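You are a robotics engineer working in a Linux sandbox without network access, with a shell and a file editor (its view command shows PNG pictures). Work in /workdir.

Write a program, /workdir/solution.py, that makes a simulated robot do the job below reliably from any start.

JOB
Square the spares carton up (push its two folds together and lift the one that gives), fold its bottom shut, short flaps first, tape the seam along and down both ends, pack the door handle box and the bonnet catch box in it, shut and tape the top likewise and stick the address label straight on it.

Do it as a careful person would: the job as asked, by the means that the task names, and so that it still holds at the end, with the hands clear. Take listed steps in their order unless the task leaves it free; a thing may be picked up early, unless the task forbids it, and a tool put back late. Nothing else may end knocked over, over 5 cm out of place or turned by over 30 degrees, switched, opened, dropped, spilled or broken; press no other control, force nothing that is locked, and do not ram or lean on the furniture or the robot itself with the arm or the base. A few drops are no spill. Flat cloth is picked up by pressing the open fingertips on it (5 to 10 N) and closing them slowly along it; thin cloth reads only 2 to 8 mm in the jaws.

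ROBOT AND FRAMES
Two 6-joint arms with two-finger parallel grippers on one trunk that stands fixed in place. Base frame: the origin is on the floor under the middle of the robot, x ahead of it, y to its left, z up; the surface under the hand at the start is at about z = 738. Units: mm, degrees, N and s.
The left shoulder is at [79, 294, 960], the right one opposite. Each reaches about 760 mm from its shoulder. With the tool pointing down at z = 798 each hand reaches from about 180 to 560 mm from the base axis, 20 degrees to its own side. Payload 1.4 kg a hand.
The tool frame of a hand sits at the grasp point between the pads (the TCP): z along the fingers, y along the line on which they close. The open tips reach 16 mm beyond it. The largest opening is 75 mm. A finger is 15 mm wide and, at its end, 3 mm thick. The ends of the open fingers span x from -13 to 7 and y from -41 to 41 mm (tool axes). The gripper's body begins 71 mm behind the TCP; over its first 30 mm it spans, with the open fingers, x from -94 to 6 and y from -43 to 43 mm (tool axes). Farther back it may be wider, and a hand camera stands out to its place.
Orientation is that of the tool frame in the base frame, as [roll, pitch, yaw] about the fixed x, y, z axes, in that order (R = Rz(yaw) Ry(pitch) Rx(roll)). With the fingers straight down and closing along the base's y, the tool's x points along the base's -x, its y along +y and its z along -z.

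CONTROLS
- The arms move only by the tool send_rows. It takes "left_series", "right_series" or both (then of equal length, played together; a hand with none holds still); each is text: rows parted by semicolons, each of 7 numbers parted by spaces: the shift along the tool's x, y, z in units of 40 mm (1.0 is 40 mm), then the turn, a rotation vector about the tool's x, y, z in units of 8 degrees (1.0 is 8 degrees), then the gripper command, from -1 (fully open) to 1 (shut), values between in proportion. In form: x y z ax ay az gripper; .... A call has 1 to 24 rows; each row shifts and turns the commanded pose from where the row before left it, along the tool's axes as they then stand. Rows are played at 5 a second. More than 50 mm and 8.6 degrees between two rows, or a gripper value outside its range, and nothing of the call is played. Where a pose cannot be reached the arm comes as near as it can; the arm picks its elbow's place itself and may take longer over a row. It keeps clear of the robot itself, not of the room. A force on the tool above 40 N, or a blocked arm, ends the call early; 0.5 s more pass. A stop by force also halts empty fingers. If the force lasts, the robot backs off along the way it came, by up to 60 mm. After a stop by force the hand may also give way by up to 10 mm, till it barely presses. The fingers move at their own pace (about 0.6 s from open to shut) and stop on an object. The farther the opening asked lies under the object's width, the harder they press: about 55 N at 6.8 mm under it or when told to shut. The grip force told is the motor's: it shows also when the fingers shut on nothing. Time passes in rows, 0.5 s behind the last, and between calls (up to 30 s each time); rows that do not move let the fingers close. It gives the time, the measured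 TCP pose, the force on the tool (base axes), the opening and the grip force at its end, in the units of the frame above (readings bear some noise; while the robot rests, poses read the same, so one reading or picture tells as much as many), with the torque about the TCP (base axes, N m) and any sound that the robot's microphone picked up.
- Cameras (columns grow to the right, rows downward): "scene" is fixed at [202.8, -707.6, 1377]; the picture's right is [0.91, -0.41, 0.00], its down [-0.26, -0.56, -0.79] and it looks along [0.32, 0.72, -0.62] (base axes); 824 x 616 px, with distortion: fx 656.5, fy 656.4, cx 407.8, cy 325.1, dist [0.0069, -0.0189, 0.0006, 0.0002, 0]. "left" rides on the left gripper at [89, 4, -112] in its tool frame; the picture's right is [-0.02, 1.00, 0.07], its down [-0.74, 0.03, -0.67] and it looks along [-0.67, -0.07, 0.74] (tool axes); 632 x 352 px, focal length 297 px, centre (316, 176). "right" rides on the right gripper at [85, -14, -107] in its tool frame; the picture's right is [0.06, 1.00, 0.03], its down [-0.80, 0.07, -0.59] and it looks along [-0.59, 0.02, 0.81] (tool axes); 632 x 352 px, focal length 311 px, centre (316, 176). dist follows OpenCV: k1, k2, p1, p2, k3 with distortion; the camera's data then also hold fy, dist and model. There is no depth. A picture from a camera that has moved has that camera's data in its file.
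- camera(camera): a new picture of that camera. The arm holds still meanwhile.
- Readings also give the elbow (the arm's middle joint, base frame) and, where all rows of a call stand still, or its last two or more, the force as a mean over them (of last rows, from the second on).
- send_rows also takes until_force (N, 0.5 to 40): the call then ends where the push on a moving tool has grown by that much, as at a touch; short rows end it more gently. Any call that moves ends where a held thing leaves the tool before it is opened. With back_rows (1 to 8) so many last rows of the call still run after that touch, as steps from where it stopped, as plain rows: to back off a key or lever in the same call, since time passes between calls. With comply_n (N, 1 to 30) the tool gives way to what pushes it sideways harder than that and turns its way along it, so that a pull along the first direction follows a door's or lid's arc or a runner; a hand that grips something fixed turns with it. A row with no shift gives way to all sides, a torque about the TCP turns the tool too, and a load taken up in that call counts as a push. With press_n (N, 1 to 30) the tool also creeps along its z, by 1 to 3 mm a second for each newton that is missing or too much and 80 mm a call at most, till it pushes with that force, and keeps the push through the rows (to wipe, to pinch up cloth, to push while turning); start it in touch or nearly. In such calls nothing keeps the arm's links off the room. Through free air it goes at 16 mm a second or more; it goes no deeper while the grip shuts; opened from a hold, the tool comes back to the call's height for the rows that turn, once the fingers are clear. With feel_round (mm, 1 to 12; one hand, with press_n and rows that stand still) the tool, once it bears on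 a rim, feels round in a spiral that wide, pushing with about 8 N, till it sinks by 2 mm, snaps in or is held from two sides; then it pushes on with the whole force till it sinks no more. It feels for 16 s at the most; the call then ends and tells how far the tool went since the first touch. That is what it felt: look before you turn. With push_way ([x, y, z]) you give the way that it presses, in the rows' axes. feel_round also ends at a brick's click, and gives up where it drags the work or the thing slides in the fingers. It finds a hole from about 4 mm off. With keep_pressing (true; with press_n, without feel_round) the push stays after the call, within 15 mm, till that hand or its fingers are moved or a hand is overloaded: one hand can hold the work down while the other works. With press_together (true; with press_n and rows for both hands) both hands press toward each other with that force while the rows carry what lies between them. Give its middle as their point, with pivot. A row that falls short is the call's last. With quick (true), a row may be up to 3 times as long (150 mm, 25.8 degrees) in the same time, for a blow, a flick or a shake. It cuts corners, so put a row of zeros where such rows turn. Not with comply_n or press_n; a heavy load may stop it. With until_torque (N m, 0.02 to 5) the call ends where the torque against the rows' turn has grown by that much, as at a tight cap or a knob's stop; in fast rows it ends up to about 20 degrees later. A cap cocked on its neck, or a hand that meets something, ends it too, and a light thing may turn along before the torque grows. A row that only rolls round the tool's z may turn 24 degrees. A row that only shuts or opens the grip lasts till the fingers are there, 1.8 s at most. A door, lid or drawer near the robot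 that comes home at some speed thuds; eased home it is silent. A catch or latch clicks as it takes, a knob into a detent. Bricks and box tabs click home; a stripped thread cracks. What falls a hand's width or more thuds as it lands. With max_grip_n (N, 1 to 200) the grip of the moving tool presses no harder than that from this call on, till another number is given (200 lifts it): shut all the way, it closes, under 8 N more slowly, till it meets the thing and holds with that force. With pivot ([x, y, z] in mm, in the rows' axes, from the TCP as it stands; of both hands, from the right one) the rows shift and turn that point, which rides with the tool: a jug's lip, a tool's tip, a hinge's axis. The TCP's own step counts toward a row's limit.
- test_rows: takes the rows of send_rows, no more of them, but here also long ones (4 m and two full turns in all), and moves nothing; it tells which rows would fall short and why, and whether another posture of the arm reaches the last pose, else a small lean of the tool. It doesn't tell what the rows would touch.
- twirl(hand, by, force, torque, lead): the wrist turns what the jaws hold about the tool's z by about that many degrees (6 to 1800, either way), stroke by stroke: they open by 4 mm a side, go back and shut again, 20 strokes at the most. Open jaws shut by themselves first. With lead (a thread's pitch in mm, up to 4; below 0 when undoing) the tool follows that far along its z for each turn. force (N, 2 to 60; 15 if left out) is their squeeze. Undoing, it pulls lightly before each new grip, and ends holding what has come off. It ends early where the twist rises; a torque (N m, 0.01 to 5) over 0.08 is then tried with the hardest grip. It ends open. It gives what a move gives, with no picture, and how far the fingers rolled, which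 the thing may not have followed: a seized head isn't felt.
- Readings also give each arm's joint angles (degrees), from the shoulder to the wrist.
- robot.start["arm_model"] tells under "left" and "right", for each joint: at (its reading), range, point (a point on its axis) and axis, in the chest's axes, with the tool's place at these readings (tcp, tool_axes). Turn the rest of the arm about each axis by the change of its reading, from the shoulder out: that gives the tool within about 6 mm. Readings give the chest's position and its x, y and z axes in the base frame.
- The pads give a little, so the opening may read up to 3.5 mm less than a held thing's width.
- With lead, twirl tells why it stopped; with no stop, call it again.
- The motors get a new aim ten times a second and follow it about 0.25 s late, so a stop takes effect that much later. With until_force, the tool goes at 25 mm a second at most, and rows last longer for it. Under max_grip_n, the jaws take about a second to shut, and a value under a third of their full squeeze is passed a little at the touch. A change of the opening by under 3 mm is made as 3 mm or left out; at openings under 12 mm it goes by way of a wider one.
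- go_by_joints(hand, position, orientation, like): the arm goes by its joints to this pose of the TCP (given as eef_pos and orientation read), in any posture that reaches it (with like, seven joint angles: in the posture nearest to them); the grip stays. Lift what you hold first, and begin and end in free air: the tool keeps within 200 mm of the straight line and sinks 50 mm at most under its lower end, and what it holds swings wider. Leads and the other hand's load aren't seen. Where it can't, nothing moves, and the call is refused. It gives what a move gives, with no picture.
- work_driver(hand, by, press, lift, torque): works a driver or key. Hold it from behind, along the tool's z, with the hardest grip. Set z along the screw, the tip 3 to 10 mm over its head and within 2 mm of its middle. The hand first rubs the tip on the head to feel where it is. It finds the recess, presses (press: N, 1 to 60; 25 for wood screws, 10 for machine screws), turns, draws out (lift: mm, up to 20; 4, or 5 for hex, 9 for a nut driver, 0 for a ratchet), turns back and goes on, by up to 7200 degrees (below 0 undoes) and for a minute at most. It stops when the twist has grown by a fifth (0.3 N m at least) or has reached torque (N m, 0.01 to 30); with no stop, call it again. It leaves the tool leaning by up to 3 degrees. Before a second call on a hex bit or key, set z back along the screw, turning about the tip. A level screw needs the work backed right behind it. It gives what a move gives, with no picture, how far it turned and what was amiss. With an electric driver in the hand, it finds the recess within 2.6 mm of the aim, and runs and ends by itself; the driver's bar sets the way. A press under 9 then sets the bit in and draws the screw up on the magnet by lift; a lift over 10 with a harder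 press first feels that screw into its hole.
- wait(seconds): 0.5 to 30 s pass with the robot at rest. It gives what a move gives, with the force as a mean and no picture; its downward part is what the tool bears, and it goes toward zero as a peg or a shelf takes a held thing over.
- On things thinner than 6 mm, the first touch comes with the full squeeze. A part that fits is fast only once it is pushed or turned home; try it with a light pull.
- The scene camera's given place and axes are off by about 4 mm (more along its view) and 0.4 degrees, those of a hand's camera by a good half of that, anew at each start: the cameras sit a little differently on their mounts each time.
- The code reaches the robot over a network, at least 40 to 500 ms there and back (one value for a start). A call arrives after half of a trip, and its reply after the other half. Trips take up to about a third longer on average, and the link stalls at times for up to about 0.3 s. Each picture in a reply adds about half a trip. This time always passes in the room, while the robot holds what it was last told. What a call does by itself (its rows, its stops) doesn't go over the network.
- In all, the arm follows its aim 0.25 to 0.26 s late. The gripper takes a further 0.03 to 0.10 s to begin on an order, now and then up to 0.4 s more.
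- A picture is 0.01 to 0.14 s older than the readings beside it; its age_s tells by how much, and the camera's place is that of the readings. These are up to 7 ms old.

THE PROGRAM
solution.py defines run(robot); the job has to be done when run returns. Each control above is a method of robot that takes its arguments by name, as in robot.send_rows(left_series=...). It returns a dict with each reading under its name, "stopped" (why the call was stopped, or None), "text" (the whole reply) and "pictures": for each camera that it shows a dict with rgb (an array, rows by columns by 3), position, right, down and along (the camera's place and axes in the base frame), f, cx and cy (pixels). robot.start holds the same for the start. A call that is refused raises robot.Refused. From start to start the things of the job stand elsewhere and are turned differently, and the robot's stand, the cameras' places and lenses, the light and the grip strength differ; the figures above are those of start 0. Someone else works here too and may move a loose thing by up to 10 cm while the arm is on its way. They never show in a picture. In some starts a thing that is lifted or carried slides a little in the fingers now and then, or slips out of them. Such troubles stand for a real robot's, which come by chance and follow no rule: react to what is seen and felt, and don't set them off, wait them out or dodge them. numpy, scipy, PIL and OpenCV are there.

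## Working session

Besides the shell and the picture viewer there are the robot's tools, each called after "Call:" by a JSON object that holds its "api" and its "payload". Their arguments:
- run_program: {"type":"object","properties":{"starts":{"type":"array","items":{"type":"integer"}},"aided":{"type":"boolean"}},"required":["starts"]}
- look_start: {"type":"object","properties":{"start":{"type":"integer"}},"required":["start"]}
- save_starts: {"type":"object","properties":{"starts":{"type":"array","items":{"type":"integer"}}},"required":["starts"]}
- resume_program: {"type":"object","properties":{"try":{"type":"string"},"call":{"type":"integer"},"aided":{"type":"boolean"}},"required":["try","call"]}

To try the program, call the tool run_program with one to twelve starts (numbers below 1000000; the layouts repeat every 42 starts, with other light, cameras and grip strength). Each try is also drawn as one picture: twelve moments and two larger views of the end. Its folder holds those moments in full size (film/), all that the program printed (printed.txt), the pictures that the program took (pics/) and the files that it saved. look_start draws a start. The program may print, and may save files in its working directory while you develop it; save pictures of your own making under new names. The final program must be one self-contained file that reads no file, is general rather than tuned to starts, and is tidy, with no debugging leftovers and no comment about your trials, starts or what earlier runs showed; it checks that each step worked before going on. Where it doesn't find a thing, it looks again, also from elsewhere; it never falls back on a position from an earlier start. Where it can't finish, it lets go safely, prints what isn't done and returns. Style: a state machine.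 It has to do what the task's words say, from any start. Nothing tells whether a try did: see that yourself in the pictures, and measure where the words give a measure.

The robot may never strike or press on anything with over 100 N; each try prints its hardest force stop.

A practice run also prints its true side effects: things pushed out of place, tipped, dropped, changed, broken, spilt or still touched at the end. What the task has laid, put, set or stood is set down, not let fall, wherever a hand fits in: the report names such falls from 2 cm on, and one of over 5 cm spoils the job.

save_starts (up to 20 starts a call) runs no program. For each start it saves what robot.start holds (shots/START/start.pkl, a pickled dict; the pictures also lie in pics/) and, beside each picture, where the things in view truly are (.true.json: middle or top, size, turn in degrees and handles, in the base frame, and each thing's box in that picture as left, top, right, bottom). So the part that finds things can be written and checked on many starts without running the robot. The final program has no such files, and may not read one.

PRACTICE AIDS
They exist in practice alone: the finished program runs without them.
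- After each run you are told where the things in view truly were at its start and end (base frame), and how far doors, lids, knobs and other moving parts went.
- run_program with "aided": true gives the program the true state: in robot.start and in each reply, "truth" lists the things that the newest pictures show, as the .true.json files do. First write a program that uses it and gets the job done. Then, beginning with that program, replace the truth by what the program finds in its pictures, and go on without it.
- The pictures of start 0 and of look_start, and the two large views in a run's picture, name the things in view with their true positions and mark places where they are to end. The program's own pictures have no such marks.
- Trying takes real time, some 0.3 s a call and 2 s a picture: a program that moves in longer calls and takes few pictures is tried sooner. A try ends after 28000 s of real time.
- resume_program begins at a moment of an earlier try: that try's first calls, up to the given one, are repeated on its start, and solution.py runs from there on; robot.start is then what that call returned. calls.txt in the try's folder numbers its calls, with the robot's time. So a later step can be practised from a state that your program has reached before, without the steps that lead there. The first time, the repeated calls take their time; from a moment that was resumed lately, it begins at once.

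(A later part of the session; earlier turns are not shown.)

```bash
cd /workdir && wc -l src/*.py && N=30 python3 s.py 068
```

```text
    90 src/dev0.py
   170 src/dev1.py
   274 src/eyes.py
    52 src/hooks.py
    59 src/hooks2.py
   916 src/job.py
   223 src/kin.py
   144 src/kin0.py
   181 src/kin_old.py
   329 src/rig.py
   487 src/things.py
   266 src/ways.py
  3191 total
== 068_start1 18:recover t926 snaps
  [4:square t347] square: the fold did not give
  [8:square t435] square: the fold did not give
  [13:fold_short t595] fold_short: stopped in row 13 (right hand): the force on the tool passed its limit at 43 N (the readings are from after the stop); the commanded pose 
  [17:take_gun t879] take_gun: there is no room to turn the tape gun
  Not done: tape the bottom; pack the door handle box; pack the bonnet catch box; fold the top; tape the top; stick the label on straight; put the tape 
== 068_start10 9:recover t338 snaps
  [2:lay_out t224] lay_out: there is no room to square the carton
  [3:recover t242] see carton #50 (323 -144 110) err [-8 11 0] -2.3 skew 2/2 rblf 0/-0 0/0 0/0 0/0 0.98
  [3:recover t242] see carton #50 (323 -144 110) err [-8 11 0] -2.3 skew 2/2 rblf 0/-0 0/0 0/0 0/0 0.98
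  [4:lay_out t258] lay_out: there is no room to square the carton
  [5:recover t273] see carton #53 (321 -145 109) err [-10 10 0] -2.7 skew 2/2 rblf 0/-0 0/0 0/0 0/0 0.98
  [5:recover t273] see carton #53 (321 -145 109) err [-10 10 0] -2.7 skew 2/2 rblf 0/-0 0/0 0/0 0/0 0.98
  [6:lay_out t290] lay_out: there is no room to square the carton
  [7:recover t306] see carton #56 (322 -144 110) err [-9 11 0] -2.2 skew 2/2 rblf 0/-0 0/0 0/0 0/0 0.98
  [7:recover t306] see carton #56 (322 -144 110) err [-9 11 0] -2.2 skew 2/2 rblf 0/-0 0/0 0/0 0/0 0.98
  [8:lay_out t322] lay_out: there is no room to square the carton
  Not done: square the carton; fold the bottom; tape the bottom; pack the door handle box; pack the bonnet catch box; fold the top; tape the top; stick 
== 068_start12 15:recover t502 snaps
  [4:square t272] square: the fold did not give
  [7:square t354] square: the fold did not give
  [11:square t436] square: the fold did not give
  [14:square t481] square: the fold did not give
  Not done: square the carton; fold the bottom; tape the bottom; pack the door handle box; pack the bonnet catch box; fold the top; tape the top; stick 
== 068_start3 36:clear t1987 snaps 938 1774
  [4:square t321] see carton #61 (334 16 -71) err [-1 -4 -3] 0.1 skew 180/2 rblf 21/0 -18/-0 15/0 3/0 0.99
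  [5:stand_up t381] stand_up: the left hand has no room for that
  [6:recover t383] see carton #64 (332 17 -72) err [-3 -3 0] -0.7 skew 2/2 rblf 21/0 -18/-0 15/0 3/0 0.98
  [7:lay_out t404] see carton #67 (332 17 -72) err [-3 -2 0] -0.7 skew 2/2 rblf 21/0 -18/-0 15/0 3/0 0.98
  [7:lay_out t404] see carton #70 (381 -150 -79) err [-4 -3 0] -1.2 skew 2/2 rblf 21/0 -18/-0 15/0 3/0 0.98
  [8:lay_out t443] see carton #73 (381 -150 -79) err [-4 -3 0] -1.0 skew 2/2 rblf 21/0 -18/-0 15/0 3/0 0.98
  [9:square t452] see carton #76 (368 -68 -83) err [-2 2 0] 0.4 skew 88/92 rblf 6/0 6/-0 3/0 -18/1 0.99
  [10:stand_up t512] see carton #79 (370 -71 -83) err [13 -2 0] -0.5 skew 89/90 rblf 3/0 6/-4 0/0 -6/1 0.89
  [14:tape t842] sight #99 slid 12 swung 1.3 support 486
  tape #104 [16. 16. 18. 21. 31.] top min 54 nan 0 [24. 20. 20. 19. 19.]
  [22:pack t1194] see bonnet #120 (192 253 90) err [0 1 0] -0.0 0.00 NOT FOUND
  [24:pack t1302] ! 1338.9 the right forearm leant on something, up to 5 N
  [24:pack t1302] ! 1340.2 the right forearm leant on something, up to 5 N
  [24:pack t1302] ! 1345.3 the right forearm leant on something, up to 5 N
  tape #161 [39. 39. 35. 34. 37.] top min 54 nan 0 [93. 26. 22. 20. 18.]
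  label #166 at [ 1. 33.] yaw 1.9 like 0.88
  The carton is packed, taped and labelled.
== 068_start33 15:give_up t594 snaps
  [4:square t349] square: the fold did not give
  [8:square t433] square: the fold did not give
  [12:square t517] square: the fold did not give
  Not done: square the carton; fold the bottom; tape the bottom; pack the door handle box; pack the bonnet catch box; fold the top; tape the top; stick 
== 068_start5 36:clear t1985 snaps 895 1752
  tape #100 [26. 28. 26. 26. 28.] top min 36 nan 0 [44. 48. 40. 35. 34.]
  [25:fold_long t1340] fold_long: the long flaps do not stay down
  tape #158 [19. 23. 34. 36. 39.] top min 28 nan 0 [68. 32. 29. 29. 25.]
  label #166 at [-3. 33.] yaw -2.7 like 0.92
  The carton is packed, taped and labelled.
```

```bash
cd /workdir && cat tools/snap.py && grep -n "def \|^class " src/job.py src/ways.py
```

```text
"""J=job('059',k): the Job of a snapshot (k=None: end), offline"""
import sys,pickle,glob,os,time
exec(open('/workdir/tools/off.py').read())
for _n in ('ways','job'): exec(compile(open('/workdir/src/%s.py'%_n).read(),'/workdir/src/%s.py'%_n,'exec'))
_h=open('/workdir/src/hooks.py').read(); exec(_h[_h.index('def _thaw'):_h.index('class _Rec')])
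def job(d,k=None):
    L=pickle.load(open(rundir(d)+'/log.pkl','rb')); return _thaw(L['end'] if k is None else L['snaps'][k][2],None,{})
def why(J,hand,T,blocks,opening=0,held=()):
    q,m=J.arms[hand].solve(T); b=arm_balls(hand,q,opening,held); g=np.array([gaps_to_blocks(b,[k]) for k in blocks+TRUNK])[:,1:-4]; i,j=np.unravel_index(g.argmin(),g.shape)
    return 'q %s margin %.0f gap %.0f block %d/%d ball %d'%(q.round(),m,g.min(),i,len(blocks),j+1)
def trace(d,k,t0,t1,frame='frame'):
    """tips in the carton frame of snapshot k, with true wall/flap angles"""
    J=job(d,k); L=pickle.load(open(rundir(d)+'/log.pkl','rb')); C=getattr(J.carton,frame) if isinstance(frame,str) else frame
    for n,kw,r in L['calls']:
        H=[h for h in HANDS if h+'_series' in kw]
        if t0<=r.get('clock',0)<=t1 and H:
            for h in H: J.arms[h].read(r)
            print(r['clock'],*['%s%d %s F%s'%(h[0],kw[h+'_series'].count(';')+1,apply(inv(C)@J.arms[h].place,J.arms[h].point).round().astype(int),(vec(*r[h+'_force'])@C[:3,:3]).round().astype(int)) for h in H],' '.join('%s%.0f'%(''.join(w[0] for w in t['name'].split()[2:4]),t['now']) for t in r.get('truth') or [] if 'now' in t and abs(t['now'])>2 and 'back wall' not in t['name'] and 'right wall' not in t['name']),r.get('heard') or '')
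def grid(ims,cols=3,w=421):
    ims=[cv2.resize(i,(w,w*352//632),interpolation=cv2.INTER_AREA) for i in ims]; ims+=[0*ims[0]]*(-len(ims)%cols)
    cv2.imwrite('/workdir/v/a.png',np.vstack([np.hstack(ims[i:i+cols]) for i in range(0,len(ims),cols)]))
def seen(d,nos,things=()): return [draw(v,things) for v in developed(d+'$',nos)[1].values()]
np.set_printoptions(precision=1,suppress=True,linewidth=170)
src/job.py:20:def spread_out(postures, count):
src/job.py:34:def patch(low, high):
src/job.py:39:def room_for(points, frames, blocks):
src/job.py:44:def effort(start, goals):
src/job.py:50:def first_good(choices, merit, enough):
src/job.py:60:def nearer_hand(thing):
src/job.py:64:def from_above(frames, grips):
src/job.py:70:class Worker:
src/job.py:73:    def __init__(self, robot):
src/job.py:82:    def things(self, *but):
src/job.py:88:    def blocks(self, *but):
src/job.py:91:    def room(self, *but):
src/job.py:94:    def rest(self, hand):
src/job.py:97:    def travel(self, hand, goal):
src/job.py:107:    def plan(self, hand, make, options, but=(), **demands):
src/job.py:111:    def best_room(self, hand, make, options, blocks, opening=0):
src/job.py:116:    def plan_both(self, make, options, cost, thing=None, hands=HANDS):
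src/job.py:125:    def begin(self, ways, **openings):
src/job.py:136:    def along(self, ways, first, last, step=8):
src/job.py:139:    def look_over(self, thing, hands, attempt=0):
src/job.py:152:    def find_in(self, views, thing, reach=170):
src/job.py:158:    def locate(self, thing, hands=HANDS):
src/job.py:166:    def locate_either_way(self):
src/job.py:177:    def pick(self, hand, thing, grip, views):
src/job.py:196:    def put_down(self, hand, goal):
src/job.py:210:    def grip_room(self, hand, thing, frames, grips):
src/job.py:214:    def carry(self, thing, hands, grips, goals, views):
src/job.py:230:    def drag(self, thing, tracks, press):
src/job.py:240:    def draw_nearer(self, box, grips):
src/job.py:257:    def park(self, box, zones, packer):
src/job.py:275:    def stand_for(self, work, movable=()):
src/job.py:277:        def room(frame):
src/job.py:292:    def room_to_slide(self, goal):
src/job.py:296:    def slide(self, goal):
src/job.py:314:    def crease(self):
src/job.py:316:        def make(hand, *option):
src/job.py:330:    def shift_gun(self, goals, views):
src/job.py:341:    def lay_gun_ready(self, views, zones):
src/job.py:348:    def back_off(self):
src/job.py:372:def box_grips(box, pitches=(6, 0, 12)):
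src/job.py:385:class Job(Worker):
src/job.py:388:    def __init__(self, robot):
src/job.py:395:    def end(self):
src/job.py:398:    def come_home(self):
src/job.py:406:    def look_around(self):
src/job.py:408:        def keep(views):
src/job.py:435:    def survey(self):
src/job.py:437:        def find(thing, views, **steps):
src/job.py:462:    def squares_at(self, frame, margin, movable):
src/job.py:473:    def path_to_square(self, movable, margin):
src/job.py:488:    def lay_out(self):
src/job.py:519:    def square(self):
src/job.py:542:    def stand_up(self):
src/job.py:564:    def fold_short(self):
src/job.py:591:    def fold_long(self):
src/job.py:617:    def take_gun(self):
src/job.py:628:    def sight_roller(self):
src/job.py:637:    def tape(self):
src/job.py:641:        def stations(path):
src/job.py:677:    def check_tape(self):
src/job.py:696:    def turn(self):
src/job.py:708:    def check_turn(self):
src/job.py:722:    def free_stands(self, xs, ys, yaws):
src/job.py:731:    def carton_at(self, frame):
src/job.py:738:    def room_to_pack(self, frame, hand):
src/job.py:748:    def arrange(self):
src/job.py:763:    def pack(self):
src/job.py:784:    def check_pack(self):
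src/job.py:794:    def label_way(self, side, pitch, slant):
src/job.py:798:    def make_way(self):
src/job.py:800:        def merit(frame):
src/job.py:810:    def peel(self):
src/job.py:831:    def label(self):
src/job.py:852:    def check_label(self):
src/job.py:866:    def clear(self):
src/job.py:877:    def recover(self):
src/job.py:891:    def give_up(self):
src/job.py:896:    def run(self):
src/job.py:911:    def step(self, state):
src/job.py:915:def run(robot):
src/ways.py:10:def stance(side, tilt, lean=0, twist=0):
src/ways.py:15:def touch(frame, turn, point, push=NO_PUSH):
src/ways.py:20:def reaching(hand, point, pitch, roll):
src/ways.py:25:def dragging_way(hand, points, press, pitch, roll):
src/ways.py:27:    def at(point, up=0, push=NO_PUSH):
src/ways.py:37:def squaring_way(carton, hand, side, tilt, twist):
src/ways.py:43:    def at(angle, squeeze, down=0):
src/ways.py:69:def flap_grip(x, side, lean, fold=0, depth=50):
src/ways.py:74:def standing_way(carton, goal, side, lean, turn):
src/ways.py:89:def clamp(hand, frame, turn, across, height, gap=0, squeeze=0):
src/ways.py:99:def sliding_way(carton, goal, hand, *option):
src/ways.py:105:def turning_way(carton, hand, *option):
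src/ways.py:113:def folding_way(hinge, upright, side, tilt, lean):
src/ways.py:134:def creasing_way(hinge, backs, side, lean):
src/ways.py:149:def tucking_way(hinge, lean):
src/ways.py:156:def pinning_way(hinge, tilt):
src/ways.py:165:def box_grip(box, side, pitch):
src/ways.py:170:def packing_way(carton, box, end, pitch, lean):
src/ways.py:172:    def at(x, y, z, pitch, lean):
src/ways.py:185:def gun_grip(side, pitch):
src/ways.py:193:def taping_way(top, grip, path):
src/ways.py:214:def shutting_way(top, lean):
src/ways.py:224:def pressing_way(top, point, force, bearing, tilt, roll):
src/ways.py:233:def label_grip(side, pitch, slant):
src/ways.py:238:def peeling_way(feeder, grip):
src/ways.py:250:def labelling_way(top, side, slant):
src/ways.py:256:def moves_of(work, carton):
```

```bash
cd /workdir && cat src/ways.py
```

```text
# ---------------------------------------------------------------- ways of the hands
# Edges have frames like the flaps' hinges: x along the edge, y outward, z up.

EITHER = (1, -1)
OUTWARD = {"left": -1, "right": 1}          # each hand's end of the carton, along its x


def stance(side, tilt, lean=0, twist=0):
    """A hand over an edge: its camera toward side * x, tilted outward, leaning toward x."""
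    return rot(Z, twist) @ rot(X, -tilt) @ rot(Y, lean) @ axes(-Z, side * X)


def touch(frame, turn, point, push=NO_PUSH):
    """The station with the fingertips at a point; turn, point and push are given in the frame."""
    return frame @ tip_at(vec(*point), turn), frame[:3, :3] @ vec(*push)


def reaching(hand, point, pitch, roll):
    """A hand over a point, its fingers pitched away from its shoulder."""
    return rot(Z, heading(point - BASE[hand])) @ rot(Y, -pitch) @ TOOL_DOWN @ rot(Z, roll)


def dragging_way(hand, points, press, pitch, roll):
    """Presses the fingertips on the first point, draws them along the others and lifts them."""
    def at(point, up=0, push=NO_PUSH):
        return tip_at(point + Z * up, reaching(hand, points[0], pitch, roll)), press * push

    drawn = [at(b, 0, 0.45 * unit(b - a + 1e-6) - Z) for a, b in itertools.pairwise(points)]
    return [at(points[0], 35), at(points[0]), at(points[0], 0, -Z), *drawn, at(points[-1]), at(points[-1], 35)]


DRAGGING = ((-10, 0, 10, 20, 30, 40, 50, 60, 68), (0, 45, -45))


def squaring_way(carton, hand, side, tilt, twist):
    """Both folds are pushed together; the left one stays down, the right one is led up and over."""
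    base = carton.frame @ pose(-75 * cos(carton.skew) * X)
    turn = rot(Z, -90 * OUTWARD[hand]) @ stance(side, tilt, twist=twist)
    foot = vec(-103, 0, 8)

    def at(angle, squeeze, down=0):
        fold = vec(105 + 150 * cos(angle), 0, 6 + 150 * sin(angle))
        push = unit(fold - foot) * squeeze
        return (foot, push - 2 * Z) if hand == "left" else (fold, -push - down * Z)

    out = OUTWARD[hand] * X
    first = foot if hand == "left" else at(carton.skew - 1, 0)[0] + 2 * X
    down = -3 * Z * (first[2] < 20)
    way = [(first + 20 * out + 40 * Z,), (first + 14 * out + 2 * Z,), (first + 2 * out - Z,),
           (first + 2 * out, down), (first, down - 8 * out * (carton.skew < 20))]
    for angle, *push in ((6, 8), (9, 16), (20, 16), (30, 11), (45, 6), (60, 4), (75, 3), (90, 3),
                         (100, 2, 1), (110, 1, 2), (112, 0, 3)):
        way.append(at(angle, *push) if angle > carton.skew else way[-1])
    if hand == "left":
        way += [(foot + vec(-30, 0, 15),)] + [(foot + vec(-120, 0, 110),)] * 7
    else:
        way += [at(angle, 0, down) for angle, down in
                ((112, 3), (112, 3), (125, 3), (140, 3), (125, 2), (110, 1), (100, 0))]
        way.append((way[-1][0] + vec(80, 0, 30),))
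    return [touch(base, turn, *station) for station in way]


SQUARING = (EITHER, (39, 48, 54), range(-30, 31, 15))
OVERFOLDED = 20                             # so many stations of that way lead to the farthest fold


def flap_grip(x, side, lean, fold=0, depth=50):
    """A hand that holds a flap by its faces, in the frame of the hinge."""
    return pose(R=rot(X, fold)) @ pose((x, CARD / 2, depth), stance(side, 0, lean))


def standing_way(carton, goal, side, lean, turn):
    """The lying tube is taken by its upper bottom flap and stood on its top flaps."""
    hinge, upright = carton.walls()["back"][0], goal @ level(0, 0, carton.waist, turn)
    enter = carton.hinge("back") @ pose(flap_grip(-15, side, lean, -8)[:3, 3], stance(side, 25, lean))
    way = [shifted(blend(carton.tube, upright, t), goal[:3, :3] @ (0, -near, up)) @ hinge
           @ flap_grip(-15, side, lean, -bend)
           for t, near, up, bend in ((0, 0, 0, 25), (.15, 0, 25, 25), (.3, 0, 42, 25), (.5, 8, 52, 15),
                                     (.75, 16, 50, 11), (1, 24, 34, 7), (1, 16, 12, 4), (1, 0, 0, 0))]
    out = way[-1] @ pose(-55 * Z)
    return [enter @ pose(-70 * Z), enter, *way, out, shifted(out @ pose(-30 * Z), 12 * Z)]


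STANDING = (EITHER, (-50, -42, -35, -27, -20), (0, 12))


def clamp(hand, frame, turn, across, height, gap=0, squeeze=0):
    """The station of a hand's tips on its end wall of a carton that stands in the frame."""
    end = OUTWARD[hand]
    return touch(frame, rot(Z, -90 * end) @ turn, (end * (111 + gap), across, height),
                 (-end * squeeze, 0, 0.04 * squeeze))


CLAMPING = (EITHER, (35, 45), (-35, -25, -15, 15, 25, 35))


def sliding_way(carton, goal, hand, *option):
    at = partial(clamp, hand, turn=stance(*option), across=0, height=carton.middle[2] - carton.z + 20)
    return [at(carton.frame, gap=25), at(carton.frame), at(carton.frame, squeeze=7),
            at(goal, squeeze=7), at(goal), at(goal, gap=25)]


def turning_way(carton, hand, *option):
    """Lifted by two points below its middle, the carton swings over; it is rolled on to its base."""
    path = [(-18, 91, 25), (-18, 91)] + [(across, height, 0, 9) for across, height in (
        (-18, 91), (-8, 105), (-8, 118), (-18, 128), (-28, 140), (-45, 143), (-45, 128), (-20, 124),
        (10, 112), (40, 96), (50, 88))] + [(50, 88), (50, 88, 30)]
    return [clamp(hand, carton.frame, stance(*option), *station) for station in path]


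def folding_way(hinge, upright, side, tilt, lean):
    """The jaws come down over an upright short flap, or else beside its wall; then the outer
    finger pushes the flap far into the carton."""
    held = hinge @ flap_grip(36 * side, side, lean, -tilt, 62)
    inward = -0.7 * tilt * hinge[:3, 1]
    way = [shifted(held, inward + 52 * Z), shifted(held, inward), held]
    if not upright:
        way = [touch(hinge, stance(side, tilt, lean), (36 * side, out, up))
               for out, up in ((40, 90), (40, -18), (24, -18))]
    for a, force in ((0, 0), (10, 5), (28, 6), (48, 5.5), (70, 5), (90, 5), (115, 5), (135, 5), (148, 6),
                     (120, 3), (90, 0), (50, 0), (10, 0)):
        point = rot(X, a) @ (36 * side, 5, 54) - rot(X, -tilt) @ Y * FOLDING_OPENING / 2
        way.append(touch(hinge, stance(side, tilt, np.interp(a, (0, 90), (lean, 3 * side))), point,
                         -force * rot(X, min(a, 130)) @ Y))
    return way


FOLDING = (EITHER, (16, 21), (0, 12, -12, 24, -24))
FOLDING_OPENING = 36


def creasing_way(hinge, backs, side, lean):
    """One hand pushes a long flap in, while the other backs the opposite wall."""
    path = [(30, 52, 0, 0), (7, 52, 0, 0), (-9, 52, .8, .15), (-22, 50, .8, .4)]
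    path += [(7 * cos(a) - 57 * sin(a), 57 * cos(a) + 7 * sin(a), cos(a), sin(a) + 0.3 * (a == 90))
             for a in (45, 60, 75, 90)] + [(-50, 30, 0, 0), (-30, 55, 0, 0), (30, 55, 0, 0)]
    if backs:
        path = [(max(out, 7), -15, inward, 0) for out, _, inward, _ in path]
    return [touch(hinge, stance(side, 35, lean), (0, out, up), -7.5 * vec(0, inward, down))
            for out, up, inward, down in path]


CREASING = (EITHER, range(-30, 31, 5))
CREASED = 8


def tucking_way(hinge, lean):
    """The far long flap is taken by its end and bent in over the short flaps."""
    way = [hinge @ flap_grip(-82, -1, lean, fold, 56) for fold in (0, 20, 40, 62, 35)]
    return ([way[0] @ pose(-55 * Z), way[0]] + [(T, -3 * Z) for T in way[1:4]]
            + [way[4], way[4] @ pose(-60 * Z)])


def pinning_way(hinge, tilt):
    """The open fingers hold both short flaps down."""
    return [touch(hinge, rot(X, tilt) @ axes(-Z, -Y), (6, -102, up), -Z * down)
            for up, down in ((105, 0), (30, 0), (-5, 3))]


TUCKING, PINNING = [(-60, -52, -68)], [(18, 24)]


def box_grip(box, side, pitch):
    """A hand that holds a box across its width, near its top, in the box's frame."""
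    return pose(Z * (box.size[2] - 7), rot(Z, 90 - 90 * side) @ rot(Y, -pitch) @ TOOL_DOWN)


def packing_way(carton, box, end, pitch, lean):
    """A box goes down the middle of the carton and then aside, the hand leaning clear of the wall."""
    def at(x, y, z, pitch, lean):
        return carton.frame @ pose((end * x, lane * y, z + box.size[2] + 1), rot(X, lean)
                                   @ rot(Z, 90 - 90 * end) @ rot(Y, -pitch) @ TOOL_DOWN)

    lane, aside = box.lane, 63 - box.size[1] / 2
    return [at(-10, 0, 212, pitch, lean), at(-10, 0, 150, 0.7 * pitch, 0.7 * lean),
            at(-6, 0, 95, 3 + 0.3 * pitch, 0.3 * lean), at(10, 10, 62, 8, 6 * lane),
            at(12, 0.7 * aside, 33, 6, 13 * lane), at(12, aside, 8, 6, 19 * lane)]


PACKING = (EITHER, (0, 16, 32), (-15, 0, 15, 25))


def gun_grip(side, pitch):
    """A hand on the gun's handle, in the gun's frame; with side -1 its camera faces the nose."""
    return pose((-64, -17, 26), rot(Y, -pitch) @ TOOL_DOWN @ rot(Z, 90 - 90 * side))


TAPING_GRIP = gun_grip(-1, 24)


def taping_way(top, grip, path):
    """Stations for the roller: along the seam, height, the handle's slope, and the push."""
    way = []
    for along, up, slope, push in path:
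        turn = axes(-Y, X * cos(slope) - Z * sin(slope))
        inward = -Z if up > 10 else -np.sign(along) * top[:3, 0]
        way.append((top @ pose(vec(along, 0, up) - turn @ Gun.point, turn) @ grip, push * inward))
    return way


TAPE_APPROACH = [(150, 70, 75, 0), (150, -20, 84, 0), (135, -51, 87, 0)]
TAPE_UP = [(121, -51, 87, 2), (121, -51, 87, 5), (121, -35, 87, 5), (121, -18, 87, 4.5),
           (121, -6, 86, 2.5), (119, 7, 84, 1), (107, 17, 84, 0.2), (100, 12.5, 85, 2),
           (94, 12.5, 85, 7), *[(along, 12.5, 85, 9) for along in (82, 64, 46, 28)]]
TAPE_ALONG = [(28 - 19 * i, 12.5, 85 - 7.5 * i, 9 - i / 3) for i in range(7)]
TAPE_DOWN = [(-95, 12.5, 39, 4), (-104, 12.5, 39, 1.5), (-117, 10.5, 39, 0.2), (-122, -8, 39, 1),
             (-121, -14, 39, 3.5), *[(-121, up, 39, 5) for up in (-27, -39, -51)]]
TAPE_CUT = [(-121, -52, 52, 5), (-123, -53, 61, 5), (-126, -54, 70, 5)]
TAPE_LEAVE = [(-150, -57, 60, 0), (-156, -20, 52, 0)]


def shutting_way(top, lean):
    """The open fingers press both long flaps down near the left end."""
    return [touch(top, rot(Y, -lean) @ TOOL_DOWN, (along, 0, up), -Z * down) for along, up, down in (
        (-65, 100, 0), (-65, 45, 0), (-65, 35, 8), (-65, 15, 14), (-65, 0, 16), (-70, 10, 0),
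        (-90, 50, 0))]


SHUTTING = [(40, 34, 28)]


def pressing_way(top, point, force, bearing, tilt, roll):
    """Shut fingers come down on a point of the top."""
    turn = stance(1, tilt, twist=bearing) @ rot(Z, roll)
    return [touch(top, turn, (*point, up), -Z * down) for up, down in ((28, 0), (3, 0), (3, force))]


PRESSING = (range(0, 360, 15), (25, 40, 55, 65), range(0, 360, 45))


def label_grip(side, pitch, slant):
    """A hand that holds the label by its free end, in a frame there with y along the label."""
    return pose((0, 2, 0), rot(Z, slant) @ rot(X, -pitch) @ axes(Y, side * X))


def peeling_way(feeder, grip):
    """The tips pass over and under the label's free end; shut, they draw it back and up."""
    at = feeder.frame @ pose(feeder.label_end) @ grip
    back, raised = -unit(at[:3, 2] * (1, 1, 0)), -TIP[2] * at[2, 2] * Z
    return ([shifted(at, out * back + part * raised) for out, part in ((36, 2), (28, 1), (2, 1), (0, .5))]
            + [shifted(at, up * Z - out * feeder.frame[:3, 1])
               for out, up in ((10, 8), (30, 18), (50, 40), (70, 90))])


PEELING = (EITHER, (14, 18, 22, 28, 34), range(-30, 31, 10))


def labelling_way(top, side, slant):
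    """The hanging label is lowered on to the far long flap, and the hand is drawn off its end."""
    at = top @ level(-56, 36, 0, -90) @ label_grip(side, 22, 1.06 * slant)
    return [shifted(at, up * Z) for up in (100, 62, 13)] + [shifted(at, 16 * Z - 40 * top[:3, 0])]


def moves_of(work, carton):
    """The hand, the way and its options for each move of a piece of work on the standing carton."""
    back, front = carton.hinge("back"), carton.hinge("front")
    moves = {"short": [(hand, partial(folding_way, carton.hinge(hand), True), FOLDING) for hand in HANDS],
             "long": [("left", partial(tucking_way, back), TUCKING), ("right", partial(pinning_way, back), PINNING)]
             + [(hand, partial(creasing_way, hinge, backs), CREASING)
                for hand, hinge in zip(HANDS, (back, front)) for backs in (False, True)],
             "tape": [("left", partial(shutting_way, carton.top), SHUTTING),
                      ("right", partial(taping_way, carton.top, TAPING_GRIP, TAPE_APPROACH + TAPE_ALONG + TAPE_DOWN + TAPE_CUT), ())],
             "turn": [(hand, partial(turning_way, carton, hand), CLAMPING) for hand in HANDS]}
    return moves[work] + [(hand, partial(sliding_way, carton, carton.frame, hand), CLAMPING) for hand in HANDS]
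```

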